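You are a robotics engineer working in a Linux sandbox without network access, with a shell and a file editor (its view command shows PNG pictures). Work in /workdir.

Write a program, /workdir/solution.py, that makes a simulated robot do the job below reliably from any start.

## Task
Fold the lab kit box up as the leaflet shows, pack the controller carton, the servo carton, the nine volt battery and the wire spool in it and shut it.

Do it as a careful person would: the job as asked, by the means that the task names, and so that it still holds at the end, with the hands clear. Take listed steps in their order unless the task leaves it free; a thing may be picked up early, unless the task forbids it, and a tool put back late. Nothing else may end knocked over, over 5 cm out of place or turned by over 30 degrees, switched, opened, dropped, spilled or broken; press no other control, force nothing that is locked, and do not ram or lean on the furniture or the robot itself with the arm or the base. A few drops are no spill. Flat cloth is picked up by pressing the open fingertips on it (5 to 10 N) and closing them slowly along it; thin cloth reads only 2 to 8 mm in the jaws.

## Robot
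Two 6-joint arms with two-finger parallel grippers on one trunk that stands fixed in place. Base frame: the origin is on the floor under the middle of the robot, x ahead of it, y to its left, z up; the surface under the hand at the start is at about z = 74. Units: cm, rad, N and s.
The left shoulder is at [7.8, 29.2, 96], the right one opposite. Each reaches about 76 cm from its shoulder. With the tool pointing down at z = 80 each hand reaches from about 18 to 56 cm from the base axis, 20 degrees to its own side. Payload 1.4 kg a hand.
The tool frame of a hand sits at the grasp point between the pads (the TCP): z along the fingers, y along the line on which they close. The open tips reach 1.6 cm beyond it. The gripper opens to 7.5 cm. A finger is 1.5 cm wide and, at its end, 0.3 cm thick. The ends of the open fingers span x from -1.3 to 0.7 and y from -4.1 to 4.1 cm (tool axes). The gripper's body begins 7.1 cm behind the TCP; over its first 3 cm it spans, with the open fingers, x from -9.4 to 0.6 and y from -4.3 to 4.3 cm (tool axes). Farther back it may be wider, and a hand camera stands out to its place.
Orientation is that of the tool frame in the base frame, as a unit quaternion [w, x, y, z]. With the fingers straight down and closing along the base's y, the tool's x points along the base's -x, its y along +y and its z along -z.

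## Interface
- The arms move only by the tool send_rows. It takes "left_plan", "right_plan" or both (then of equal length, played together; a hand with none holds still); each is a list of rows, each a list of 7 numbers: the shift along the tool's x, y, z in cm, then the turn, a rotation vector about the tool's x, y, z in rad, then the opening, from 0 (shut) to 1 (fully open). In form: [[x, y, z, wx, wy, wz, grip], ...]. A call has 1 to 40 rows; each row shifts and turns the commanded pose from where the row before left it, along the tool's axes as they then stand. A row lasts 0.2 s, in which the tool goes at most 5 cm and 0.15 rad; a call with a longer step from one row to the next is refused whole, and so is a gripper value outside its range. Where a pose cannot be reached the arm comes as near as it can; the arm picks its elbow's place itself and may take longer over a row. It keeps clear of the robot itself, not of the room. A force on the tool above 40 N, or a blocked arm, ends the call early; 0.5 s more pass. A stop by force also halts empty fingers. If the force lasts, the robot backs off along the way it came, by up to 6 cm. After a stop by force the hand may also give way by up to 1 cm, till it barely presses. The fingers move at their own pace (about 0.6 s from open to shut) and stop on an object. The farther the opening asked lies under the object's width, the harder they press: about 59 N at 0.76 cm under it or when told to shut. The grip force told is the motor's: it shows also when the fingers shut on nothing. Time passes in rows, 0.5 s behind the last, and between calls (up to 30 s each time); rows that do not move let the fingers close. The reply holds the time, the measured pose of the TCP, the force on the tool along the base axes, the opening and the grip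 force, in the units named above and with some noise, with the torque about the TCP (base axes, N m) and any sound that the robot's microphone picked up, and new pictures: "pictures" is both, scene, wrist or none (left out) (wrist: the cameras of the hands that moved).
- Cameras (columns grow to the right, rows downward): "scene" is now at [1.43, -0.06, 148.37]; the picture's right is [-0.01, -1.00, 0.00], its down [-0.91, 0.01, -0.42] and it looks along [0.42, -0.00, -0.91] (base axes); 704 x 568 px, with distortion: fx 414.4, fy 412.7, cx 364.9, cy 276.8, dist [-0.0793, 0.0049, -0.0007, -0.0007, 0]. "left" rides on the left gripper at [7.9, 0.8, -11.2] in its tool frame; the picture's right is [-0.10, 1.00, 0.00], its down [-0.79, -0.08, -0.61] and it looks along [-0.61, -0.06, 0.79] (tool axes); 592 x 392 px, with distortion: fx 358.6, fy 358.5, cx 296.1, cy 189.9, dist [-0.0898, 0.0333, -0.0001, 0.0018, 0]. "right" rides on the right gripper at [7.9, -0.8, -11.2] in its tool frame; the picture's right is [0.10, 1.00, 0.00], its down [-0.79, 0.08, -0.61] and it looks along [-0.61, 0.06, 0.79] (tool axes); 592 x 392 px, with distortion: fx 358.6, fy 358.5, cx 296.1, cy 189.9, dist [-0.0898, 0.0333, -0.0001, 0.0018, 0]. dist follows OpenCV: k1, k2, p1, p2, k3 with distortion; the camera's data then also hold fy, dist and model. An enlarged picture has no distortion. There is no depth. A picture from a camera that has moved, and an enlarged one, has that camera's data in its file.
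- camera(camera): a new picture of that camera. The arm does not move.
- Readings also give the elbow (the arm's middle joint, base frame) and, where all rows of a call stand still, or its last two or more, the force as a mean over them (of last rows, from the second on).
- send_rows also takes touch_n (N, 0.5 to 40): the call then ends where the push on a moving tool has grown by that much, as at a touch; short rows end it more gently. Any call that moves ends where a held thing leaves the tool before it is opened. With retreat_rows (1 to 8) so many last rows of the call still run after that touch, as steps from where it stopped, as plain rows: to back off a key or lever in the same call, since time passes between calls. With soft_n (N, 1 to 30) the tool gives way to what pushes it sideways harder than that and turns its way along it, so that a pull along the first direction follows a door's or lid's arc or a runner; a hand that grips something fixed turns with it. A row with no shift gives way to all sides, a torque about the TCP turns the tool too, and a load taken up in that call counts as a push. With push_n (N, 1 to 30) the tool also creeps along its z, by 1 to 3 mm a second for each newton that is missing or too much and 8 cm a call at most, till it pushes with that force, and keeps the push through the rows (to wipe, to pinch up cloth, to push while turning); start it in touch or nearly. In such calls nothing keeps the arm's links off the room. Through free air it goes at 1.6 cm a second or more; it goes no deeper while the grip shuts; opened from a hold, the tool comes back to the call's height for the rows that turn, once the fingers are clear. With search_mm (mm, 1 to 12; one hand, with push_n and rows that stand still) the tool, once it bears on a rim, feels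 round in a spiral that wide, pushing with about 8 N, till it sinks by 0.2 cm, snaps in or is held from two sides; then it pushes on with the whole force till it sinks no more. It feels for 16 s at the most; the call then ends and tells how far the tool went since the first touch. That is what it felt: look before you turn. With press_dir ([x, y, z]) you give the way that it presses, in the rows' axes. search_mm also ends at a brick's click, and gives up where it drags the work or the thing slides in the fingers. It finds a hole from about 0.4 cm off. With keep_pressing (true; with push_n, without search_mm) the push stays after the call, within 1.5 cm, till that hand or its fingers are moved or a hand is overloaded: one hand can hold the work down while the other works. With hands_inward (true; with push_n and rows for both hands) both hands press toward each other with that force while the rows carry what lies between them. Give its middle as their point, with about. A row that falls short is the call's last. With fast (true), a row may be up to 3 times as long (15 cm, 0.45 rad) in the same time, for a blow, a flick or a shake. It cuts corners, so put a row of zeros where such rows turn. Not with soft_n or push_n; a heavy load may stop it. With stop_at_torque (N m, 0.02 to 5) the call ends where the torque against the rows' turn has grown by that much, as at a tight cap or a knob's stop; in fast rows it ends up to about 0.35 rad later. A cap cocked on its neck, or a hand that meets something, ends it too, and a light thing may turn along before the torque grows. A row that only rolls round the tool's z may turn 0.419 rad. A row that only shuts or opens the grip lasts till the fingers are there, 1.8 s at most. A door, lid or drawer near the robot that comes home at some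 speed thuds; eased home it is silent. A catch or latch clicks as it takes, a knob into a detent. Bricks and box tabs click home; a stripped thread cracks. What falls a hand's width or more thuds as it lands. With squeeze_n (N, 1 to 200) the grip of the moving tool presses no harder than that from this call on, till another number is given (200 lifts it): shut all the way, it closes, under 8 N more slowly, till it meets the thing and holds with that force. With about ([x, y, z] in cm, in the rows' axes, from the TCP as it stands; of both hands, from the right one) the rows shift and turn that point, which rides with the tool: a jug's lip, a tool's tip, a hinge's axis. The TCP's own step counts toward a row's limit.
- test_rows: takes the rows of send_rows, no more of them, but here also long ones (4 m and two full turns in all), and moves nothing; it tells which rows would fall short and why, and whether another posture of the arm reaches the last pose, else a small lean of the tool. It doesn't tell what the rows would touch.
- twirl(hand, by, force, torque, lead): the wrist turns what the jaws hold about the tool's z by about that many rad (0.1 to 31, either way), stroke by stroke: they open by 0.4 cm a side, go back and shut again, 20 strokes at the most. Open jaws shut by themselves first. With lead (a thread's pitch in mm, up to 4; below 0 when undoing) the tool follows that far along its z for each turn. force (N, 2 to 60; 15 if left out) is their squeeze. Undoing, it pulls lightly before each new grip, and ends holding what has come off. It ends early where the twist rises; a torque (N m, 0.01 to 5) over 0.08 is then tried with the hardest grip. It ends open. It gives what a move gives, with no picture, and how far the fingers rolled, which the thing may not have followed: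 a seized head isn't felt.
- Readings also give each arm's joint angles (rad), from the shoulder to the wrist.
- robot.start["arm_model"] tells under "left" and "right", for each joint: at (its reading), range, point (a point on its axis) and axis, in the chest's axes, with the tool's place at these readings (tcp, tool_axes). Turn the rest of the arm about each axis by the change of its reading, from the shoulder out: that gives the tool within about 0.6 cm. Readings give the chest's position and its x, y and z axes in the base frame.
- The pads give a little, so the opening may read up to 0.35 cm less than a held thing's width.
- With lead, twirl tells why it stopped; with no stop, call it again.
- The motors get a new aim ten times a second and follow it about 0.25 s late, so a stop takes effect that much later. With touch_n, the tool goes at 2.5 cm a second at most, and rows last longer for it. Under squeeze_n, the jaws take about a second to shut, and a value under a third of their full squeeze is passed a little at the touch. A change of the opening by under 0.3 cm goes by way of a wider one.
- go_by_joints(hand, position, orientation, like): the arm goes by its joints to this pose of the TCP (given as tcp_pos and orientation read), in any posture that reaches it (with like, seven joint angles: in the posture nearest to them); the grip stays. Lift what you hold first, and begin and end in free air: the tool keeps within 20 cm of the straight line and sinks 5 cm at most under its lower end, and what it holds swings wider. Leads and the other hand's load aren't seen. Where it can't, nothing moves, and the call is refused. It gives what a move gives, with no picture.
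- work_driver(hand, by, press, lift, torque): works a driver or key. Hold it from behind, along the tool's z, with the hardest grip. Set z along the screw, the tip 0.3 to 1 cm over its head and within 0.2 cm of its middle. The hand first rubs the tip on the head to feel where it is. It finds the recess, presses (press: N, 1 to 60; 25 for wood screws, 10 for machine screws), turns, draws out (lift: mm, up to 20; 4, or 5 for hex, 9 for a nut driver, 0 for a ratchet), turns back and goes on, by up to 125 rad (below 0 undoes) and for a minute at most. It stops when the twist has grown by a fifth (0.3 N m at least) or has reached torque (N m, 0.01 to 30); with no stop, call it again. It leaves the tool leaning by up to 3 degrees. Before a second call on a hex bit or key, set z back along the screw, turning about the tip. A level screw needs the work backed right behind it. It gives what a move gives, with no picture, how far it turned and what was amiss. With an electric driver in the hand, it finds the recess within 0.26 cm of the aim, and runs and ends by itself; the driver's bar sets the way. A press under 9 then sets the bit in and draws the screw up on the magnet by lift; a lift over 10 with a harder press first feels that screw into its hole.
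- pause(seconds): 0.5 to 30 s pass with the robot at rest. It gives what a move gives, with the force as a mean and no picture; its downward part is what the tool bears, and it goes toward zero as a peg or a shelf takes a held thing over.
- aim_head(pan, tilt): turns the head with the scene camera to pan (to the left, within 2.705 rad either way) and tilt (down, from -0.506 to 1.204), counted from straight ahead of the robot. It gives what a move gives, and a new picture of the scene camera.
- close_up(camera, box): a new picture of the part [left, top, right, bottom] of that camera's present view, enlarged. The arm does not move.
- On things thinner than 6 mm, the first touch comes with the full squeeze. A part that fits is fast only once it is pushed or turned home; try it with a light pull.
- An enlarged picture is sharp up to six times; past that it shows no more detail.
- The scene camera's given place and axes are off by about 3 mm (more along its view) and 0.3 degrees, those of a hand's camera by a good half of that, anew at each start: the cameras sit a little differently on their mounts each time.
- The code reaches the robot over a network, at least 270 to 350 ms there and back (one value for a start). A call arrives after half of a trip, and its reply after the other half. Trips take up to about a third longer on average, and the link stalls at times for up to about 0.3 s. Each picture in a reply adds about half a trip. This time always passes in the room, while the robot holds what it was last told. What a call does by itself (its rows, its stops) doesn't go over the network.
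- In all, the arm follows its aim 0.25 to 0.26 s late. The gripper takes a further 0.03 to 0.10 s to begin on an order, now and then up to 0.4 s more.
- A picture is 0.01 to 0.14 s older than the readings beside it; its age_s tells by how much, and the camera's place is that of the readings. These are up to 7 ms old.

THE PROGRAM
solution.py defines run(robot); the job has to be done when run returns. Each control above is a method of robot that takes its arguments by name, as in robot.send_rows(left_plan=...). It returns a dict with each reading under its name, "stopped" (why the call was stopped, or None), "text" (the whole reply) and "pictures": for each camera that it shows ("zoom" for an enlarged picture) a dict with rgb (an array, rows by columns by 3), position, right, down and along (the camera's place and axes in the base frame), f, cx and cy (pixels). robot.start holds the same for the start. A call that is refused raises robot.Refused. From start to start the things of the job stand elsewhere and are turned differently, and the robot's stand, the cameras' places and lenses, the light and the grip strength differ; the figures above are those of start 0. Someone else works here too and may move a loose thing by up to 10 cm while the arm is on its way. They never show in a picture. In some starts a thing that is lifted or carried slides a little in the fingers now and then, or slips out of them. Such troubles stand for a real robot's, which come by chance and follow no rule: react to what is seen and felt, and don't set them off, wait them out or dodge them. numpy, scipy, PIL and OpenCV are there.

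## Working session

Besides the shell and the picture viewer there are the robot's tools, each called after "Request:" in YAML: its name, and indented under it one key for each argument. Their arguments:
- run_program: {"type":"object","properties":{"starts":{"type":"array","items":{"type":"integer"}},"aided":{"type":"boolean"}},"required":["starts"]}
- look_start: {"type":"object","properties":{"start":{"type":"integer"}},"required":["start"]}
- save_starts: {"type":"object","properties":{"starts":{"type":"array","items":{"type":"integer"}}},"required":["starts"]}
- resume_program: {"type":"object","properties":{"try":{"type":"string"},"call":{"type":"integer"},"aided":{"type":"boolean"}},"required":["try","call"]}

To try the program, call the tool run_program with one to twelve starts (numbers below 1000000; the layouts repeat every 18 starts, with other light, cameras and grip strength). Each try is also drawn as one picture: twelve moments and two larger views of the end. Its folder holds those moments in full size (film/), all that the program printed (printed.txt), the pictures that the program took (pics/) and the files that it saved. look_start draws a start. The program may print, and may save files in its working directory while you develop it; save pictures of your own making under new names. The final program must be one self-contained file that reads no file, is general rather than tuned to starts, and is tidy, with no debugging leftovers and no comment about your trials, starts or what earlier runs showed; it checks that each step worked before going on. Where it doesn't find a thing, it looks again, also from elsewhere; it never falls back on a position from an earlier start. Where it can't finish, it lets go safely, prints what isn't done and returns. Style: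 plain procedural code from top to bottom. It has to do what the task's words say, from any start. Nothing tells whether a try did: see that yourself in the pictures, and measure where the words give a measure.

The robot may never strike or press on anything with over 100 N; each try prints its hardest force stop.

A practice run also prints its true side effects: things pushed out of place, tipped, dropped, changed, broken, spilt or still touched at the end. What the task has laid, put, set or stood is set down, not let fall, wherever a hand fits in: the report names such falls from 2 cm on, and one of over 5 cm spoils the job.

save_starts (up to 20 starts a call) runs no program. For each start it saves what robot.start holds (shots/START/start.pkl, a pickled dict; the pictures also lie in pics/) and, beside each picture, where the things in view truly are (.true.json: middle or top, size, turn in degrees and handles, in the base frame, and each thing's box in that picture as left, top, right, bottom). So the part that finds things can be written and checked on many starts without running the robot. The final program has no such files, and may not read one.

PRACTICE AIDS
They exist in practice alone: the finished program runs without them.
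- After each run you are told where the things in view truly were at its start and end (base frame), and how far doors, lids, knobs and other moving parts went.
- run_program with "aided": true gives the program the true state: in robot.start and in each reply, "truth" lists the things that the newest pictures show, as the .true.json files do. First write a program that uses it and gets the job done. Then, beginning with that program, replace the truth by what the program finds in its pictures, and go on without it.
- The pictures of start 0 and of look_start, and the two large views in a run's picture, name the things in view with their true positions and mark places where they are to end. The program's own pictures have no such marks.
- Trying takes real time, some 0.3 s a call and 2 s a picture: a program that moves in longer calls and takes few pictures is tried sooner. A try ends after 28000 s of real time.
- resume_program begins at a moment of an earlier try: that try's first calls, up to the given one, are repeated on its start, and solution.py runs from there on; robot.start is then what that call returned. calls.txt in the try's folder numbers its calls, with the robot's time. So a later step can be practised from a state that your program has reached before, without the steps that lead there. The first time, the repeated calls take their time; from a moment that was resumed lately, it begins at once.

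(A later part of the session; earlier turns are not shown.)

Request:
run_program:
  starts: [7,8,9,13,14,16,20,24,28,30,33,35]
  aided: true

```text
start 7: the program ran to its end; ended at 994 s after 329 calls; force stops 0; side effects: none; picture: runs/067_start7/film.png
truly, at the start (base frame, cm): lab kit box middle [35.4, 4.4, 74.1], turned -107.0 degrees; controller carton middle [33.6, 39.1, 75.0], turned 41.0 degrees; lab kit box inside top [35.6, 4.4, 74.3], turned -107.0 degrees; servo carton middle [46.3, 22.8, 75.0], turned -2.0 degrees; nine volt battery middle [39.9, -20.6, 74.8], turned -133.0 degrees; wire spool middle [24.1, -18.0, 75.0], turned 99.0 degrees; lab kit box left front ear middle [29.1, 19.2, 74.1], turned to -0.0 degrees (shut 90.0, open 0.0); lab kit box right side middle [31.9, -7.4, 74.1], turned to 0.0 degrees (shut 90.0, open 0.0); lab kit box right front ear middle [22.0, -4.4, 74.1], turned to -0.0 degrees (shut 90.0, open 0.0); lab kit box left side middle [38.9, 16.2, 74.1], turned to 0.0 degrees (shut 90.0, open 0.0); lab kit box right back ear middle [41.7, -10.3, 74.1], turned to 0.0 degrees (shut 90.0, open 0.0); lab kit box front wall middle [25.5, 7.4, 74.1], turned to -0.0 degrees (shut 90.0, open 0.0); lab kit box wall top middle [22.6, 8.3, 74.1], turned to -0.0 degrees (shut 90.0, open 0.0); lab kit box left back ear middle [48.8, 13.3, 74.1], turned to 0.0 degrees (shut 90.0, open 0.0); lab kit box inner wall middle [19.8, 9.1, 74.1], turned to -0.0 degrees (shut 90.0, open 0.0); lab kit box back wall middle [45.3, 1.5, 74.1], turned to -0.0 degrees (shut 90.0, open 0.0)
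truly, at the end (base frame, cm): lab kit box middle [39.1, 4.8, 74.1], turned 176.0 degrees; servo carton middle [42.4, 7.7, 75.3], turned -5.0 degrees; lab kit box wall top middle [39.6, 12.1, 79.5], turned to 89.7 degrees (shut 90.0, open 0.0); lab kit box front wall middle [39.7, 12.4, 76.8], turned to 89.5 degrees (shut 90.0, open 0.0); lab kit box inner wall middle [39.6, 11.7, 76.8], turned to 89.5 degrees (shut 90.0, open 0.0); lab kit box lid flap middle [39.6, 11.3, 77.1], turned to 86.8 degrees (shut 90.0, open 0.0); lab kit box right side middle [29.4, 5.5, 76.8], turned to 89.9 degrees (shut 90.0, open 0.0); lab kit box right lid wing middle [29.8, 5.1, 77.4], turned to 88.1 degrees (shut 90.0, open 0.0)
truly, parts that move: lab kit box left front ear turns from 90 (shut) to 0 (open) degrees: -0 at the start, -74 to 142.1 on the way, 89.6 at the end; lab kit box right side turns from 90 (shut) to 0 (open) degrees: 0 at the start, 0 to 159.9 on the way, 89.9 at the end; lab kit box right front ear turns from 90 (shut) to 0 (open) degrees: -0 at the start, -75 to 141.4 on the way, 89.6 at the end; lab kit box left side turns from 90 (shut) to 0 (open) degrees: 0 at the start, 0 to 159.6 on the way, 89.9 at the end; lab kit box right back ear turns from 90 (shut) to 0 (open) degrees: 0 at the start, -75 to 157.6 on the way, 89.5 at the end; lab kit box front wall turns from 90 (shut) to 0 (open) degrees: -0 at the start, -0.1 to 91.1 on the way, 89.5 at the end; lab kit box wall top turns from 90 (shut) to 0 (open) degrees: -0 at the start, -0 to 96.9 on the way, 89.7 at the end; lab kit box left back ear turns from 90 (shut) to 0 (open) degrees: 0 at the start, -73.9 to 157.6 on the way, 89.5 at the end
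The box is folded, packed and shut.

start 8: the program ran to its end; ended at 1034 s after 349 calls; force stops 0; side effects: none; picture: runs/067_start8/film.png
truly, at the start (base frame, cm): lab kit box middle [36.1, 4.1, 74.1], turned -62.0 degrees; controller carton middle [43.7, 29.3, 75.0], turned 39.0 degrees; lab kit box inside top [36.3, 4.2, 74.3], turned -62.0 degrees; servo carton middle [20.6, 25.9, 75.0], turned -111.0 degrees; nine volt battery middle [45.4, -23.6, 74.8], turned 74.0 degrees; wire spool middle [28.2, -30.6, 75.0], turned -121.0 degrees; lab kit box left back ear middle [39.3, 19.8, 74.1], turned to 0.0 degrees (shut 90.0, open 0.0); lab kit box left side middle [30.3, 15.0, 74.1], turned to 0.0 degrees (shut 90.0, open 0.0); lab kit box right front ear middle [32.9, -11.6, 74.1], turned to -0.0 degrees (shut 90.0, open 0.0); lab kit box wall top middle [24.4, -2.2, 74.1], turned to -0.0 degrees (shut 90.0, open 0.0); lab kit box inner wall middle [21.8, -3.6, 74.1], turned to -0.0 degrees (shut 90.0, open 0.0); lab kit box front wall middle [27.0, -0.8, 74.1], turned to -0.0 degrees (shut 90.0, open 0.0); lab kit box back wall middle [45.2, 9.0, 74.1], turned to -0.0 degrees (shut 90.0, open 0.0); lab kit box left lid wing middle [48.8, 23.6, 74.1], turned to 0.0 degrees (shut 90.0, open 0.0); lab kit box left front ear middle [21.3, 10.1, 74.1], turned to -0.0 degrees (shut 90.0, open 0.0); lab kit box right side middle [41.9, -6.8, 74.1], turned to 0.0 degrees (shut 90.0, open 0.0)
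truly, at the end (base frame, cm): lab kit box middle [38.8, 4.0, 74.1], turned 174.0 degrees; servo carton middle [42.3, 6.5, 75.3], turned 174.0 degrees; lab kit box wall top middle [39.5, 11.3, 79.5], turned to 89.1 degrees (shut 90.0, open 0.0); lab kit box front wall middle [39.5, 11.6, 76.8], turned to 89.5 degrees (shut 90.0, open 0.0); lab kit box inner wall middle [39.5, 10.9, 76.9], turned to 90.1 degrees (shut 90.0, open 0.0); lab kit box lid flap middle [39.4, 10.5, 77.1], turned to 87.0 degrees (shut 90.0, open 0.0); lab kit box right side middle [29.2, 5.0, 76.8], turned to 89.7 degrees (shut 90.0, open 0.0); lab kit box right lid wing middle [29.5, 4.5, 77.4], turned to 88.0 degrees (shut 90.0, open 0.0); box leaflet middle [67.8, 53.7, 87.3], turned -73.0 degrees
truly, parts that move: lab kit box left back ear turns from 90 (shut) to 0 (open) degrees: 0 at the start, -74.7 to 157.9 on the way, 88.2 at the end; lab kit box left side turns from 90 (shut) to 0 (open) degrees: 0 at the start, 0 to 159.8 on the way, 89.2 at the end; lab kit box right front ear turns from 90 (shut) to 0 (open) degrees: -0 at the start, -74 to 141.3 on the way, 89.6 at the end; lab kit box wall top turns from 90 (shut) to 0 (open) degrees: -0 at the start, -0 to 97.1 on the way, 89.1 at the end; lab kit box inner wall turns from 90 (shut) to 0 (open) degrees: -0 at the start, -0 to 109.4 on the way, 90.1 at the end; lab kit box front wall turns from 90 (shut) to 0 (open) degrees: -0 at the start, -0.1 to 91 on the way, 89.5 at the end; lab kit box back wall turns from 90 (shut) to 0 (open) degrees: -0 at the start, -0.8 to 90.5 on the way, 87.6 at the end; lab kit box left lid wing turns from 90 (shut) to 0 (open) degrees: 0 at the start, 0 to 153.6 on the way, 89.6 at the end
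The box is folded, packed and shut.

start 9: the program ran to its end; ended at 1080 s after 354 calls; force stops 0; side effects: none; picture: runs/067_start9/film.png
truly, at the start (base frame, cm): lab kit box middle [32.2, -0.6, 74.1], turned -103.0 degrees; controller carton middle [43.4, 23.7, 75.0], turned 143.0 degrees; lab kit box inside top [32.4, -0.7, 74.3], turned -103.0 degrees; servo carton middle [27.4, 22.5, 75.0], turned 31.0 degrees; nine volt battery middle [40.9, -40.8, 74.8], turned -1.0 degrees; wire spool middle [43.2, -27.1, 75.0], turned -128.0 degrees; lab kit box left side middle [35.0, 11.4, 74.1], turned to 0.0 degrees (shut 90.0, open 0.0); lab kit box left front ear middle [25.0, 13.7, 74.1], turned to -0.0 degrees (shut 90.0, open 0.0); lab kit box front wall middle [22.1, 1.7, 74.1], turned to -0.0 degrees (shut 90.0, open 0.0); lab kit box left back ear middle [45.0, 9.0, 74.1], turned to 0.0 degrees (shut 90.0, open 0.0); lab kit box wall top middle [19.2, 2.4, 74.1], turned to -0.0 degrees (shut 90.0, open 0.0); lab kit box inner wall middle [16.4, 3.0, 74.1], turned to -0.0 degrees (shut 90.0, open 0.0); lab kit box right side middle [29.4, -12.6, 74.1], turned to 0.0 degrees (shut 90.0, open 0.0); lab kit box back wall middle [42.3, -3.0, 74.1], turned to -0.0 degrees (shut 90.0, open 0.0); lab kit box right back ear middle [39.4, -14.9, 74.1], turned to 0.0 degrees (shut 90.0, open 0.0); lab kit box right front ear middle [19.4, -10.3, 74.1], turned to -0.0 degrees (shut 90.0, open 0.0)
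truly, at the end (base frame, cm): lab kit box middle [39.3, 4.1, 74.1], turned 174.0 degrees; servo carton middle [43.0, 7.1, 75.3], turned -5.0 degrees; lab kit box wall top middle [40.0, 11.4, 79.5], turned to 90.4 degrees (shut 90.0, open 0.0); lab kit box front wall middle [40.0, 11.7, 76.8], turned to 89.5 degrees (shut 90.0, open 0.0); lab kit box inner wall middle [40.0, 11.0, 76.8], turned to 88.8 degrees (shut 90.0, open 0.0); lab kit box lid flap middle [39.9, 10.6, 77.2], turned to 87.2 degrees (shut 90.0, open 0.0); lab kit box right side middle [29.7, 5.1, 76.8], turned to 89.7 degrees (shut 90.0, open 0.0); lab kit box right lid wing middle [30.0, 4.6, 77.4], turned to 88.0 degrees (shut 90.0, open 0.0)
truly, parts that move: lab kit box left side turns from 90 (shut) to 0 (open) degrees: 0 at the start, 0 to 160.4 on the way, 89.9 at the end; lab kit box left front ear turns from 90 (shut) to 0 (open) degrees: -0 at the start, -76.6 to 142 on the way, 89.6 at the end; lab kit box front wall turns from 90 (shut) to 0 (open) degrees: -0 at the start, -0.1 to 90.8 on the way, 89.5 at the end; lab kit box left back ear turns from 90 (shut) to 0 (open) degrees: 0 at the start, -76.6 to 152.9 on the way, 88.1 at the end; lab kit box wall top turns from 90 (shut) to 0 (open) degrees: -0 at the start, -0 to 97.7 on the way, 90.4 at the end; lab kit box inner wall turns from 90 (shut) to 0 (open) degrees: -0 at the start, -0 to 110.8 on the way, 88.8 at the end; lab kit box right side turns from 90 (shut) to 0 (open) degrees: 0 at the start, 0 to 160.2 on the way, 89.7 at the end; lab kit box back wall turns from 90 (shut) to 0 (open) degrees: -0 at the start, -1.1 to 90.5 on the way, 87.6 at the end
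the front wall did not stay rolled in
The box is folded, packed and shut.

start 13: the program ran to its end; ended at 1039 s after 349 calls; force stops 0; side effects: none; picture: runs/067_start13/film.png
truly, at the start (base frame, cm): lab kit box middle [39.0, 5.3, 74.1], turned -133.0 degrees; controller carton middle [45.9, 30.2, 75.0], turned -180.0 degrees; lab kit box inside top [39.1, 5.2, 74.3], turned -133.0 degrees; servo carton middle [36.7, 33.1, 75.0], turned -162.0 degrees; nine volt battery middle [41.3, -24.3, 74.8], turned -106.0 degrees; wire spool middle [30.0, -20.0, 75.0], turned 171.0 degrees; lab kit box left front ear middle [39.9, 21.3, 74.1], turned to -0.0 degrees (shut 90.0, open 0.0); lab kit box right side middle [30.6, -3.7, 74.1], turned to 0.0 degrees (shut 90.0, open 0.0); lab kit box right front ear middle [23.1, 3.3, 74.1], turned to -0.0 degrees (shut 90.0, open 0.0); lab kit box wall top middle [29.2, 14.4, 74.1], turned to -0.0 degrees (shut 90.0, open 0.0); lab kit box front wall middle [31.4, 12.3, 74.1], turned to -0.0 degrees (shut 90.0, open 0.0); lab kit box right back ear middle [38.1, -10.7, 74.1], turned to 0.0 degrees (shut 90.0, open 0.0); lab kit box left side middle [47.4, 14.3, 74.1], turned to 0.0 degrees (shut 90.0, open 0.0); lab kit box inner wall middle [27.1, 16.4, 74.1], turned to -0.0 degrees (shut 90.0, open 0.0); lab kit box back wall middle [46.5, -1.8, 74.1], turned to -0.0 degrees (shut 90.0, open 0.0); lab kit box right lid wing middle [46.2, -16.9, 74.1], turned to 0.0 degrees (shut 90.0, open 0.0)
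truly, at the end (base frame, cm): lab kit box middle [39.3, 4.7, 74.1], turned 174.0 degrees; servo carton middle [43.0, 7.3, 75.3], turned 174.0 degrees; lab kit box wall top middle [40.1, 12.0, 79.5], turned to 89.4 degrees (shut 90.0, open 0.0); lab kit box front wall middle [40.1, 12.4, 76.8], turned to 89.5 degrees (shut 90.0, open 0.0); lab kit box inner wall middle [40.1, 11.6, 76.8], turned to 89.8 degrees (shut 90.0, open 0.0); lab kit box lid flap middle [40.0, 11.2, 77.2], turned to 87.1 degrees (shut 90.0, open 0.0); lab kit box right side middle [29.7, 5.7, 76.8], turned to 89.9 degrees (shut 90.0, open 0.0); lab kit box right lid wing middle [30.1, 5.3, 77.4], turned to 88.1 degrees (shut 90.0, open 0.0)
truly, parts that move: lab kit box left front ear turns from 90 (shut) to 0 (open) degrees: -0 at the start, -75 to 141.5 on the way, 89.6 at the end; lab kit box right side turns from 90 (shut) to 0 (open) degrees: 0 at the start, 0 to 160.3 on the way, 89.9 at the end; lab kit box right front ear turns from 90 (shut) to 0 (open) degrees: -0 at the start, -76.1 to 141.7 on the way, 89.6 at the end; lab kit box wall top turns from 90 (shut) to 0 (open) degrees: -0 at the start, -0 to 96.8 on the way, 89.4 at the end; lab kit box front wall turns from 90 (shut) to 0 (open) degrees: -0 at the start, -0.1 to 91 on the way, 89.5 at the end; lab kit box right back ear turns from 90 (shut) to 0 (open) degrees: 0 at the start, -76.1 to 157.3 on the way, 89.5 at the end; lab kit box left side turns from 90 (shut) to 0 (open) degrees: 0 at the start, 0 to 159.9 on the way, 89.9 at the end; lab kit box inner wall turns from 90 (shut) to 0 (open) degrees: -0 at the start, -0 to 110.8 on the way, 89.8 at the end
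The box is folded, packed and shut.

start 14: the program ran to its end; ended at 1046 s after 348 calls; force stops 0; side effects: none; picture: runs/067_start14/film.png
truly, at the start (base frame, cm): lab kit box middle [38.9, -3.6, 74.1], turned -79.0 degrees; controller carton middle [31.5, 35.4, 75.0], turned -151.0 degrees; lab kit box inside top [39.0, -3.5, 74.3], turned -79.0 degrees; servo carton middle [42.0, 19.5, 75.0], turned -138.0 degrees; nine volt battery middle [29.4, -27.6, 74.8], turned 153.0 degrees; wire spool middle [21.0, -22.7, 75.0], turned 137.0 degrees; lab kit box left side middle [36.6, 8.5, 74.1], turned to 0.0 degrees (shut 90.0, open 0.0); lab kit box left front ear middle [26.5, 6.6, 74.1], turned to -0.0 degrees (shut 90.0, open 0.0); lab kit box left back ear middle [46.6, 10.4, 74.1], turned to 0.0 degrees (shut 90.0, open 0.0); lab kit box front wall middle [28.7, -5.5, 74.1], turned to -0.0 degrees (shut 90.0, open 0.0); lab kit box right front ear middle [31.1, -17.6, 74.1], turned to -0.0 degrees (shut 90.0, open 0.0); lab kit box wall top middle [25.8, -6.1, 74.1], turned to -0.0 degrees (shut 90.0, open 0.0); lab kit box inner wall middle [22.9, -6.6, 74.1], turned to -0.0 degrees (shut 90.0, open 0.0); lab kit box right side middle [41.2, -15.7, 74.1], turned to 0.0 degrees (shut 90.0, open 0.0); lab kit box back wall middle [49.0, -1.6, 74.1], turned to -0.0 degrees (shut 90.0, open 0.0); lab kit box left lid wing middle [56.9, 11.3, 74.1], turned to 0.0 degrees (shut 90.0, open 0.0)
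truly, at the end (base frame, cm): lab kit box middle [39.2, 4.2, 74.1], turned 173.0 degrees; servo carton middle [42.9, 6.8, 75.3], turned 173.0 degrees; lab kit box wall top middle [40.1, 11.5, 79.5], turned to 90.2 degrees (shut 90.0, open 0.0); box leaflet middle [64.3, 44.3, 87.3], turned -81.0 degrees; lab kit box front wall middle [40.2, 11.9, 76.8], turned to 89.5 degrees (shut 90.0, open 0.0); lab kit box inner wall middle [40.1, 11.2, 76.8], turned to 89.0 degrees (shut 90.0, open 0.0); lab kit box lid flap middle [40.0, 10.7, 77.0], turned to 86.7 degrees (shut 90.0, open 0.0); lab kit box right side middle [29.6, 5.5, 76.8], turned to 90.0 degrees (shut 90.0, open 0.0); lab kit box right lid wing middle [30.0, 5.0, 77.3], turned to 88.1 degrees (shut 90.0, open 0.0)
truly, parts that move: lab kit box left side turns from 90 (shut) to 0 (open) degrees: 0 at the start, 0 to 160.4 on the way, 89.7 at the end; lab kit box left front ear turns from 90 (shut) to 0 (open) degrees: -0 at the start, -76.4 to 141.8 on the way, 89.6 at the end; lab kit box left back ear turns from 90 (shut) to 0 (open) degrees: 0 at the start, -76.4 to 157.8 on the way, 89.6 at the end; lab kit box front wall turns from 90 (shut) to 0 (open) degrees: -0 at the start, -0.1 to 90.9 on the way, 89.5 at the end; lab kit box right front ear turns from 90 (shut) to 0 (open) degrees: -0 at the start, -74.9 to 141.7 on the way, 89.6 at the end; lab kit box wall top turns from 90 (shut) to 0 (open) degrees: -0 at the start, -0 to 97.7 on the way, 90.2 at the end; lab kit box inner wall turns from 90 (shut) to 0 (open) degrees: -0 at the start, -0 to 110.3 on the way, 89 at the end; lab kit box right side turns from 90 (shut) to 0 (open) degrees: 0 at the start, 0 to 159.9 on the way, 90 at the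 end
the nine volt battery was not gripped
The box is folded, packed and shut.

start 16: the program ran to its end; ended at 1254 s after 419 calls; force stops 0; side effects: none; picture: runs/067_start16/film.png
truly, at the start (base frame, cm): lab kit box middle [39.3, -4.5, 74.1], turned -69.0 degrees; controller carton middle [34.2, 14.1, 75.0], turned -178.0 degrees; lab kit box inside top [39.5, -4.5, 74.3], turned -69.0 degrees; servo carton middle [27.8, 23.7, 75.0], turned -111.0 degrees; nine volt battery middle [41.7, -41.6, 74.8], turned 132.0 degrees; wire spool middle [26.9, -29.3, 75.0], turned -98.0 degrees; lab kit box left side middle [34.9, 7.0, 74.1], turned to 0.0 degrees (shut 90.0, open 0.0); lab kit box right front ear middle [34.1, -19.7, 74.1], turned to -0.0 degrees (shut 90.0, open 0.0); lab kit box left front ear middle [25.4, 3.3, 74.1], turned to -0.0 degrees (shut 90.0, open 0.0); lab kit box left back ear middle [44.5, 10.6, 74.1], turned to 0.0 degrees (shut 90.0, open 0.0); lab kit box right side middle [43.7, -16.0, 74.1], turned to 0.0 degrees (shut 90.0, open 0.0); lab kit box wall top middle [26.9, -9.3, 74.1], turned to -0.0 degrees (shut 90.0, open 0.0); lab kit box inner wall middle [24.1, -10.3, 74.1], turned to -0.0 degrees (shut 90.0, open 0.0); lab kit box front wall middle [29.7, -8.2, 74.1], turned to -0.0 degrees (shut 90.0, open 0.0); lab kit box back wall middle [49.0, -0.9, 74.1], turned to -0.0 degrees (shut 90.0, open 0.0); lab kit box left lid wing middle [54.4, 13.2, 74.1], turned to 0.0 degrees (shut 90.0, open 0.0)
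truly, at the end (base frame, cm): lab kit box middle [40.8, 11.2, 74.1], turned 174.0 degrees; controller carton middle [36.3, 13.4, 75.3], turned 175.0 degrees; lab kit box inside top [40.8, 11.0, 74.3], turned 174.0 degrees; servo carton middle [44.6, 13.6, 75.3], turned 175.0 degrees; nine volt battery middle [35.9, 7.4, 75.1], turned 173.0 degrees; wire spool middle [44.0, 7.9, 75.3], turned 25.0 degrees; lab kit box wall top middle [41.6, 18.5, 79.4], turned to 90.8 degrees (shut 90.0, open 0.0); lab kit box front wall middle [41.6, 18.8, 76.8], turned to 89.5 degrees (shut 90.0, open 0.0); lab kit box inner wall middle [41.5, 18.1, 76.8], turned to 88.4 degrees (shut 90.0, open 0.0); lab kit box right side middle [31.2, 12.3, 76.8], turned to 89.2 degrees (shut 90.0, open 0.0); lab kit box lid flap middle [39.1, -4.2, 92.5], turned to 71.1 degrees (shut 90.0, open 0.0)
truly, parts that move: lab kit box left side turns from 90 (shut) to 0 (open) degrees: 0 at the start, 0 to 160.6 on the way, 90.2 at the end; lab kit box right front ear turns from 90 (shut) to 0 (open) degrees: -0 at the start, -76.5 to 141 on the way, 89.6 at the end; lab kit box left front ear turns from 90 (shut) to 0 (open) degrees: -0 at the start, -77.4 to 142.4 on the way, 89.6 at the end; lab kit box left back ear turns from 90 (shut) to 0 (open) degrees: 0 at the start, -77.3 to 158.1 on the way, 91 at the end; lab kit box right side turns from 90 (shut) to 0 (open) degrees: 0 at the start, 0 to 160.4 on the way, 89.2 at the end; lab kit box wall top turns from 90 (shut) to 0 (open) degrees: -0 at the start, -0 to 98.3 on the way, 90.8 at the end; lab kit box inner wall turns from 90 (shut) to 0 (open) degrees: -0 at the start, -0 to 111.9 on the way, 88.4 at the end; lab kit box front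 wall turns from 90 (shut) to 0 (open) degrees: -0 at the start, -0.1 to 90.7 on the way, 89.5 at the end
the front wall did not stay rolled in
the front wall did not stay rolled in
the controller carton was not gripped
the box does not look as it should
the box does not look as it should
the box does not look as it should
the box does not look as it should
Not done: shut the lid

start 20: the program ran to its end; ended at 1063 s after 352 calls; force stops 0; side effects: none; picture: runs/067_start20/film.png
truly, at the start (base frame, cm): lab kit box middle [40.1, 1.2, 74.1], turned -56.0 degrees; controller carton middle [33.7, 36.7, 75.0], turned 170.0 degrees; lab kit box inside top [40.3, 1.3, 74.3], turned -56.0 degrees; servo carton middle [30.4, 27.1, 75.0], turned 51.0 degrees; nine volt battery middle [24.7, -34.5, 74.8], turned 154.0 degrees; wire spool middle [33.4, -26.3, 75.0], turned -180.0 degrees; lab kit box wall top middle [29.2, -6.3, 74.1], turned to -0.0 degrees (shut 90.0, open 0.0); lab kit box inner wall middle [26.7, -8.0, 74.1], turned to -0.0 degrees (shut 90.0, open 0.0); lab kit box front wall middle [31.6, -4.6, 74.1], turned to -0.0 degrees (shut 90.0, open 0.0); lab kit box left side middle [33.2, 11.4, 74.1], turned to 0.0 degrees (shut 90.0, open 0.0); lab kit box right front ear middle [38.6, -14.8, 74.1], turned to -0.0 degrees (shut 90.0, open 0.0); lab kit box left back ear middle [41.6, 17.1, 74.1], turned to 0.0 degrees (shut 90.0, open 0.0); lab kit box right side middle [47.1, -9.0, 74.1], turned to 0.0 degrees (shut 90.0, open 0.0); lab kit box left front ear middle [24.7, 5.5, 74.1], turned to -0.0 degrees (shut 90.0, open 0.0); lab kit box left lid wing middle [50.7, 22.0, 74.1], turned to 0.0 degrees (shut 90.0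, open 0.0); lab kit box back wall middle [48.7, 7.0, 74.1], turned to -0.0 degrees (shut 90.0, open 0.0)
truly, at the end (base frame, cm): lab kit box middle [39.3, 4.7, 74.1], turned 175.0 degrees; servo carton middle [42.8, 7.4, 75.3], turned -6.0 degrees; lab kit box wall top middle [40.0, 12.0, 79.4], turned to 90.8 degrees (shut 90.0, open 0.0); lab kit box front wall middle [40.0, 12.3, 76.8], turned to 89.5 degrees (shut 90.0, open 0.0); lab kit box inner wall middle [39.9, 11.6, 76.8], turned to 88.5 degrees (shut 90.0, open 0.0); lab kit box lid flap middle [39.9, 11.1, 77.1], turned to 86.9 degrees (shut 90.0, open 0.0); box leaflet middle [66.6, 47.8, 87.3], turned -69.0 degrees; lab kit box right side middle [29.7, 5.6, 76.8], turned to 89.9 degrees (shut 90.0, open 0.0); lab kit box right lid wing middle [30.0, 5.1, 77.4], turned to 88.1 degrees (shut 90.0, open 0.0)
truly, parts that move: lab kit box wall top turns from 90 (shut) to 0 (open) degrees: -0 at the start, -0 to 97.7 on the way, 90.8 at the end; lab kit box inner wall turns from 90 (shut) to 0 (open) degrees: -0 at the start, -0 to 110.7 on the way, 88.5 at the end; lab kit box front wall turns from 90 (shut) to 0 (open) degrees: -0 at the start, -0.1 to 90.9 on the way, 89.5 at the end; lab kit box left side turns from 90 (shut) to 0 (open) degrees: 0 at the start, 0 to 160.5 on the way, 89.9 at the end; lab kit box right front ear turns from 90 (shut) to 0 (open) degrees: -0 at the start, -75.2 to 141.3 on the way, 89.6 at the end; lab kit box left back ear turns from 90 (shut) to 0 (open) degrees: 0 at the start, -76.8 to 154.7 on the way, 89.5 at the end; lab kit box right side turns from 90 (shut) to 0 (open) degrees: 0 at the start, 0 to 160 on the way, 89.9 at the end; lab kit box left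 front ear turns from 90 (shut) to 0 (open) degrees: -0 at the start, -76.8 to 142 on the way, 89.6 at the end
The box is folded, packed and shut.

start 24: the program ran to its end; ended at 1338 s after 450 calls; force stops 0; side effects: none; picture: runs/067_start24/film.png
truly, at the start (base frame, cm): lab kit box middle [35.1, -6.3, 74.1], turned -93.0 degrees; controller carton middle [56.2, 15.0, 75.0], turned 65.0 degrees; lab kit box inside top [35.2, -6.3, 74.3], turned -93.0 degrees; servo carton middle [38.0, 20.1, 75.0], turned 109.0 degrees; nine volt battery middle [35.8, -30.7, 74.8], turned 119.0 degrees; wire spool middle [44.1, -29.2, 75.0], turned -168.0 degrees; lab kit box left side middle [35.7, 6.0, 74.1], turned to 0.0 degrees (shut 90.0, open 0.0); lab kit box left front ear middle [25.5, 6.6, 74.1], turned to -0.0 degrees (shut 90.0, open 0.0); lab kit box right side middle [34.4, -18.6, 74.1], turned to 0.0 degrees (shut 90.0, open 0.0); lab kit box right back ear middle [44.6, -19.1, 74.1], turned to 0.0 degrees (shut 90.0, open 0.0); lab kit box left back ear middle [46.0, 5.5, 74.1], turned to 0.0 degrees (shut 90.0, open 0.0); lab kit box right front ear middle [24.1, -18.0, 74.1], turned to -0.0 degrees (shut 90.0, open 0.0); lab kit box front wall middle [24.7, -5.7, 74.1], turned to -0.0 degrees (shut 90.0, open 0.0); lab kit box wall top middle [21.8, -5.5, 74.1], turned to -0.0 degrees (shut 90.0, open 0.0); lab kit box back wall middle [45.4, -6.8, 74.1], turned to -0.0 degrees (shut 90.0, open 0.0); lab kit box inner wall middle [18.8, -5.4, 74.1], turned to -0.0 degrees (shut 90.0, open 0.0)
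truly, at the end (base frame, cm): lab kit box middle [39.1, 4.2, 74.1], turned 174.0 degrees; servo carton middle [42.9, 6.9, 75.3], turned 175.0 degrees; lab kit box wall top middle [39.9, 11.5, 79.5], turned to 88.5 degrees (shut 90.0, open 0.0); lab kit box front wall middle [39.9, 11.8, 76.8], turned to 89.5 degrees (shut 90.0, open 0.0); lab kit box inner wall middle [39.8, 11.1, 76.9], turned to 90.7 degrees (shut 90.0, open 0.0); lab kit box lid flap middle [39.8, 10.7, 77.3], turned to 87.6 degrees (shut 90.0, open 0.0); lab kit box right side middle [29.5, 5.3, 76.8], turned to 89.7 degrees (shut 90.0, open 0.0); lab kit box right lid wing middle [29.8, 4.8, 77.5], turned to 88.0 degrees (shut 90.0, open 0.0)
truly, parts that move: lab kit box left side turns from 90 (shut) to 0 (open) degrees: 0 at the start, 0 to 159.9 on the way, 89.4 at the end; lab kit box left front ear turns from 90 (shut) to 0 (open) degrees: -0 at the start, -74.8 to 141.1 on the way, 87.3 at the end; lab kit box right side turns from 90 (shut) to 0 (open) degrees: 0 at the start, 0 to 160.1 on the way, 89.7 at the end; lab kit box right back ear turns from 90 (shut) to 0 (open) degrees: 0 at the start, -75.4 to 157.5 on the way, 89.5 at the end; lab kit box left back ear turns from 90 (shut) to 0 (open) degrees: 0 at the start, -74.8 to 154.3 on the way, 88.1 at the end; lab kit box right front ear turns from 90 (shut) to 0 (open) degrees: -0 at the start, -75.5 to 141.3 on the way, 89.6 at the end; lab kit box front wall turns from 90 (shut) to 0 (open) degrees: -0 at the start, -0.1 to 91 on the way, 89.5 at the end; lab kit box wall top turns from 90 (shut) to 0 (open) degrees: -0 at the start, -0 to 97.3 on the way, 88.5 at the end
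the controller carton was not gripped
the controller carton was not gripped
the front wall did not stay rolled in
the front wall did not stay rolled in
the front wall did not stay rolled in
The box is folded, packed and shut.

start 28: the program ran to its end; ended at 1006 s after 329 calls; force stops 0; side effects: none; picture: runs/067_start28/film.png
truly, at the start (base frame, cm): lab kit box middle [40.1, -1.7, 74.1], turned -92.0 degrees; controller carton middle [48.0, 35.5, 75.0], turned -101.0 degrees; lab kit box inside top [40.2, -1.7, 74.3], turned -92.0 degrees; servo carton middle [52.7, 19.9, 75.0], turned -23.0 degrees; nine volt battery middle [33.7, -25.5, 74.8], turned -46.0 degrees; wire spool middle [50.3, -26.4, 75.0], turned 127.0 degrees; lab kit box left front ear middle [30.3, 11.0, 74.1], turned to -0.0 degrees (shut 90.0, open 0.0); lab kit box inner wall middle [23.8, -1.0, 74.1], turned to -0.0 degrees (shut 90.0, open 0.0); lab kit box wall top middle [26.7, -1.2, 74.1], turned to -0.0 degrees (shut 90.0, open 0.0); lab kit box front wall middle [29.7, -1.3, 74.1], turned to -0.0 degrees (shut 90.0, open 0.0); lab kit box left side middle [40.5, 10.7, 74.1], turned to 0.0 degrees (shut 90.0, open 0.0); lab kit box right front ear middle [29.3, -13.6, 74.1], turned to -0.0 degrees (shut 90.0, open 0.0); lab kit box left back ear middle [50.8, 10.3, 74.1], turned to 0.0 degrees (shut 90.0, open 0.0); lab kit box back wall middle [50.4, -2.0, 74.1], turned to -0.0 degrees (shut 90.0, open 0.0); lab kit box right side middle [39.6, -14.0, 74.1], turned to 0.0 degrees (shut 90.0, open 0.0); lab kit box right back ear middle [49.8, -14.3, 74.1], turned to 0.0 degrees (shut 90.0, open 0.0)
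truly, at the end (base frame, cm): lab kit box middle [39.0, 4.5, 74.1], turned 173.0 degrees; servo carton middle [42.6, 7.4, 75.3], turned -4.0 degrees; lab kit box wall top middle [39.9, 11.8, 79.5], turned to 89.3 degrees (shut 90.0, open 0.0); lab kit box front wall middle [39.9, 12.1, 76.8], turned to 89.5 degrees (shut 90.0, open 0.0); lab kit box inner wall middle [39.8, 11.4, 76.9], turned to 90.0 degrees (shut 90.0, open 0.0); lab kit box lid flap middle [39.8, 10.9, 77.1], turned to 86.9 degrees (shut 90.0, open 0.0); lab kit box right side middle [29.4, 5.6, 76.8], turned to 89.9 degrees (shut 90.0, open 0.0); lab kit box right lid wing middle [29.8, 5.1, 77.4], turned to 88.1 degrees (shut 90.0, open 0.0)
truly, parts that move: lab kit box left front ear turns from 90 (shut) to 0 (open) degrees: -0 at the start, -75.9 to 141.8 on the way, 89.6 at the end; lab kit box inner wall turns from 90 (shut) to 0 (open) degrees: -0 at the start, -0 to 110.1 on the way, 90 at the end; lab kit box wall top turns from 90 (shut) to 0 (open) degrees: -0 at the start, -0 to 96.8 on the way, 89.3 at the end; lab kit box front wall turns from 90 (shut) to 0 (open) degrees: -0 at the start, -0.1 to 91 on the way, 89.5 at the end; lab kit box left side turns from 90 (shut) to 0 (open) degrees: 0 at the start, 0 to 160.2 on the way, 89.7 at the end; lab kit box right front ear turns from 90 (shut) to 0 (open) degrees: -0 at the start, -76.5 to 141.9 on the way, 89.6 at the end; lab kit box left back ear turns from 90 (shut) to 0 (open) degrees: 0 at the start, -75.8 to 150.7 on the way, 89.5 at the end; lab kit box back wall turns from 90 (shut) to 0 (open) degrees: -0 at the start, -0.8 to 90.5 on the way, 87.6 at the end
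The box is folded, packed and shut.

start 30: the program ran to its end; ended at 1145 s after 385 calls; force stops 0; side effects: none; picture: runs/067_start30/film.png
truly, at the start (base frame, cm): lab kit box middle [37.2, -2.6, 74.1], turned -100.0 degrees; controller carton middle [26.0, 29.9, 75.0], turned -31.0 degrees; lab kit box inside top [37.3, -2.6, 74.3], turned -100.0 degrees; servo carton middle [19.0, 18.9, 75.0], turned 168.0 degrees; nine volt battery middle [28.4, -22.1, 74.8], turned 94.0 degrees; wire spool middle [18.5, -21.3, 75.0], turned 73.0 degrees; lab kit box right side middle [35.0, -14.7, 74.1], turned to 0.0 degrees (shut 90.0, open 0.0); lab kit box right front ear middle [24.9, -12.9, 74.1], turned to -0.0 degrees (shut 90.0, open 0.0); lab kit box front wall middle [27.0, -0.8, 74.1], turned to -0.0 degrees (shut 90.0, open 0.0); lab kit box wall top middle [24.0, -0.3, 74.1], turned to -0.0 degrees (shut 90.0, open 0.0); lab kit box inner wall middle [21.2, 0.2, 74.1], turned to -0.0 degrees (shut 90.0, open 0.0); lab kit box right back ear middle [45.1, -16.5, 74.1], turned to 0.0 degrees (shut 90.0, open 0.0); lab kit box back wall middle [47.3, -4.4, 74.1], turned to -0.0 degrees (shut 90.0, open 0.0); lab kit box left front ear middle [29.2, 11.3, 74.1], turned to -0.0 degrees (shut 90.0, open 0.0); lab kit box left side middle [39.3, 9.5, 74.1], turned to 0.0 degrees (shut 90.0, open 0.0); lab kit box right lid wing middle [55.3, -17.2, 74.1], turned to 0.0 degrees (shut 90.0, open 0.0)
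truly, at the end (base frame, cm): lab kit box middle [39.2, 4.5, 74.1], turned 174.0 degrees; servo carton middle [42.7, 7.0, 75.3], turned 174.0 degrees; box leaflet middle [58.0, 44.2, 87.3], turned -84.0 degrees; lab kit box wall top middle [39.9, 11.8, 79.5], turned to 89.3 degrees (shut 90.0, open 0.0); lab kit box front wall middle [40.0, 12.2, 76.8], turned to 89.5 degrees (shut 90.0, open 0.0); lab kit box inner wall middle [39.9, 11.5, 76.9], turned to 89.9 degrees (shut 90.0, open 0.0); lab kit box lid flap middle [39.9, 11.0, 77.2], turned to 87.0 degrees (shut 90.0, open 0.0); lab kit box right side middle [29.6, 5.5, 76.8], turned to 89.8 degrees (shut 90.0, open 0.0); lab kit box right lid wing middle [30.0, 5.0, 77.4], turned to 88.0 degrees (shut 90.0, open 0.0)
truly, parts that move: lab kit box right side turns from 90 (shut) to 0 (open) degrees: 0 at the start, 0 to 160.4 on the way, 89.8 at the end; lab kit box right front ear turns from 90 (shut) to 0 (open) degrees: -0 at the start, -76.5 to 141.1 on the way, 89.6 at the end; lab kit box front wall turns from 90 (shut) to 0 (open) degrees: -0 at the start, -0.1 to 91.1 on the way, 89.5 at the end; lab kit box wall top turns from 90 (shut) to 0 (open) degrees: -0 at the start, -0 to 96 on the way, 89.3 at the end; lab kit box inner wall turns from 90 (shut) to 0 (open) degrees: -0 at the start, -0 to 110.9 on the way, 89.9 at the end; lab kit box right back ear turns from 90 (shut) to 0 (open) degrees: 0 at the start, -76.4 to 157.5 on the way, 89.5 at the end; lab kit box back wall turns from 90 (shut) to 0 (open) degrees: -0 at the start, -0.6 to 90.5 on the way, 87.6 at the end; lab kit box left front ear turns from 90 (shut) to 0 (open) degrees: -0 at the start, -76.8 to 141.8 on the way, 89.6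 at the end
the wire spool was not gripped
the front wall did not stay rolled in
The box is folded, packed and shut.

start 33: the program ran to its end; ended at 1268 s after 430 calls; force stops 0; side effects: none; picture: runs/067_start33/film.png
truly, at the start (base frame, cm): lab kit box middle [40.0, 3.8, 74.1], turned -166.0 degrees; controller carton middle [37.6, 43.0, 75.0], turned -162.0 degrees; lab kit box inside top [40.0, 3.6, 74.3], turned -166.0 degrees; servo carton middle [32.6, 29.4, 75.0], turned -101.0 degrees; nine volt battery middle [21.4, -7.0, 74.8], turned 169.0 degrees; wire spool middle [25.4, -23.9, 75.0], turned 53.0 degrees; lab kit box right back ear middle [30.5, -9.1, 74.1], turned to 0.0 degrees (shut 90.0, open 0.0); lab kit box right side middle [28.0, 0.8, 74.1], turned to 0.0 degrees (shut 90.0, open 0.0); lab kit box inner wall middle [36.0, 19.6, 74.1], turned to -0.0 degrees (shut 90.0, open 0.0); lab kit box wall top middle [36.7, 16.7, 74.1], turned to -0.0 degrees (shut 90.0, open 0.0); lab kit box front wall middle [37.5, 13.8, 74.1], turned to -0.0 degrees (shut 90.0, open 0.0); lab kit box right lid wing middle [34.0, -18.7, 74.1], turned to 0.0 degrees (shut 90.0, open 0.0); lab kit box back wall middle [42.4, -6.2, 74.1], turned to -0.0 degrees (shut 90.0, open 0.0); lab kit box right front ear middle [25.5, 10.8, 74.1], turned to -0.0 degrees (shut 90.0, open 0.0); lab kit box left front ear middle [49.4, 16.7, 74.1], turned to -0.0 degrees (shut 90.0, open 0.0); lab kit box lid middle [44.8, -15.7, 74.1], turned to 0.0 degrees (shut 90.0, open 0.0)
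truly, at the end (base frame, cm): lab kit box middle [39.2, 4.6, 74.1], turned 174.0 degrees; servo carton middle [42.9, 7.6, 75.3], turned 175.0 degrees; box leaflet middle [61.2, 41.7, 87.3], turned -95.0 degrees; lab kit box wall top middle [39.9, 11.9, 79.5], turned to 88.2 degrees (shut 90.0, open 0.0); lab kit box front wall middle [39.9, 12.3, 76.8], turned to 89.5 degrees (shut 90.0, open 0.0); lab kit box inner wall middle [39.8, 11.6, 76.9], turned to 91.0 degrees (shut 90.0, open 0.0); lab kit box lid flap middle [39.8, 11.1, 77.2], turned to 87.1 degrees (shut 90.0, open 0.0); lab kit box right side middle [29.5, 5.6, 76.8], turned to 89.7 degrees (shut 90.0, open 0.0); lab kit box right lid wing middle [29.9, 5.1, 77.4], turned to 88.0 degrees (shut 90.0, open 0.0)
truly, parts that move: lab kit box right back ear turns from 90 (shut) to 0 (open) degrees: 0 at the start, -75.7 to 156.9 on the way, 89.5 at the end; lab kit box right side turns from 90 (shut) to 0 (open) degrees: 0 at the start, 0 to 160.2 on the way, 89.7 at the end; lab kit box inner wall turns from 90 (shut) to 0 (open) degrees: -0 at the start, -0 to 112.5 on the way, 91 at the end; lab kit box wall top turns from 90 (shut) to 0 (open) degrees: -0 at the start, -0 to 96.2 on the way, 88.2 at the end; lab kit box front wall turns from 90 (shut) to 0 (open) degrees: -0 at the start, -0.1 to 91.1 on the way, 89.5 at the end; lab kit box right lid wing turns from 90 (shut) to 0 (open) degrees: 0 at the start, 0 to 146 on the way, 88 at the end; lab kit box back wall turns from 90 (shut) to 0 (open) degrees: -0 at the start, -0.4 to 90.5 on the way, 87.6 at the end; lab kit box right front ear turns from 90 (shut) to 0 (open) degrees: -0 at the start, -75.8 to 141.4 on the way, 89.6 at the end
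the servo carton was not gripped
the front wall did not stay rolled in
the front wall did not stay rolled in
the front wall did not stay rolled in
The box is folded, packed and shut.

start 35: the program ran to its end; ended at 1091 s after 374 calls; force stops 0; side effects: none; picture: runs/067_start35/film.png
truly, at the start (base frame, cm): lab kit box middle [42.3, 5.3, 74.1], turned -85.0 degrees; controller carton middle [34.1, 37.4, 75.0], turned 147.0 degrees; lab kit box inside top [42.5, 5.3, 74.3], turned -85.0 degrees; servo carton middle [45.8, 29.2, 75.0], turned 92.0 degrees; nine volt battery middle [34.3, -15.4, 74.8], turned 24.0 degrees; wire spool middle [43.7, -24.8, 75.0], turned -83.0 degrees; lab kit box right front ear middle [33.2, -7.9, 74.1], turned to -0.0 degrees (shut 90.0, open 0.0); lab kit box right side middle [43.4, -7.0, 74.1], turned to 0.0 degrees (shut 90.0, open 0.0); lab kit box wall top middle [29.0, 4.1, 74.1], turned to -0.0 degrees (shut 90.0, open 0.0); lab kit box front wall middle [32.0, 4.3, 74.1], turned to -0.0 degrees (shut 90.0, open 0.0); lab kit box inner wall middle [26.1, 3.8, 74.1], turned to -0.0 degrees (shut 90.0, open 0.0); lab kit box left front ear middle [31.0, 16.6, 74.1], turned to -0.0 degrees (shut 90.0, open 0.0); lab kit box left side middle [41.2, 17.5, 74.1], turned to 0.0 degrees (shut 90.0, open 0.0); lab kit box right back ear middle [53.6, -6.1, 74.1], turned to 0.0 degrees (shut 90.0, open 0.0); lab kit box back wall middle [52.6, 6.2, 74.1], turned to -0.0 degrees (shut 90.0, open 0.0); lab kit box left back ear middle [51.4, 18.4, 74.1], turned to 0.0 degrees (shut 90.0, open 0.0)
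truly, at the end (base frame, cm): lab kit box middle [39.3, 4.9, 74.1], turned 174.0 degrees; servo carton middle [43.0, 7.5, 75.3], turned 174.0 degrees; lab kit box wall top middle [40.1, 12.2, 79.5], turned to 88.9 degrees (shut 90.0, open 0.0); lab kit box front wall middle [40.1, 12.5, 76.8], turned to 89.5 degrees (shut 90.0, open 0.0); lab kit box inner wall middle [40.0, 11.8, 76.9], turned to 90.3 degrees (shut 90.0, open 0.0); lab kit box lid flap middle [40.0, 11.4, 77.2], turned to 87.3 degrees (shut 90.0, open 0.0); box leaflet middle [66.1, 51.4, 87.3], turned -69.0 degrees; lab kit box right side middle [29.7, 5.9, 76.8], turned to 89.7 degrees (shut 90.0, open 0.0); lab kit box right lid wing middle [30.0, 5.5, 77.4], turned to 88.0 degrees (shut 90.0, open 0.0)
truly, parts that move: lab kit box right front ear turns from 90 (shut) to 0 (open) degrees: -0 at the start, -76 to 141.6 on the way, 89.6 at the end; lab kit box right side turns from 90 (shut) to 0 (open) degrees: 0 at the start, 0 to 160.3 on the way, 89.7 at the end; lab kit box wall top turns from 90 (shut) to 0 (open) degrees: -0 at the start, -0 to 92.7 on the way, 88.9 at the end; lab kit box front wall turns from 90 (shut) to 0 (open) degrees: -0 at the start, -0.1 to 91.2 on the way, 89.5 at the end; lab kit box inner wall turns from 90 (shut) to 0 (open) degrees: -0 at the start, -0 to 111.3 on the way, 90.3 at the end; lab kit box left front ear turns from 90 (shut) to 0 (open) degrees: -0 at the start, -75.8 to 141.8 on the way, 89.6 at the end; lab kit box left side turns from 90 (shut) to 0 (open) degrees: 0 at the start, 0 to 160.2 on the way, 89.7 at the end; lab kit box right back ear turns from 90 (shut) to 0 (open) degrees: 0 at the start, -76 to 157.5 on the way, 89.5 at the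 end
the nine volt battery slipped out
the front wall did not stay rolled in
The box is folded, packed and shut.
```

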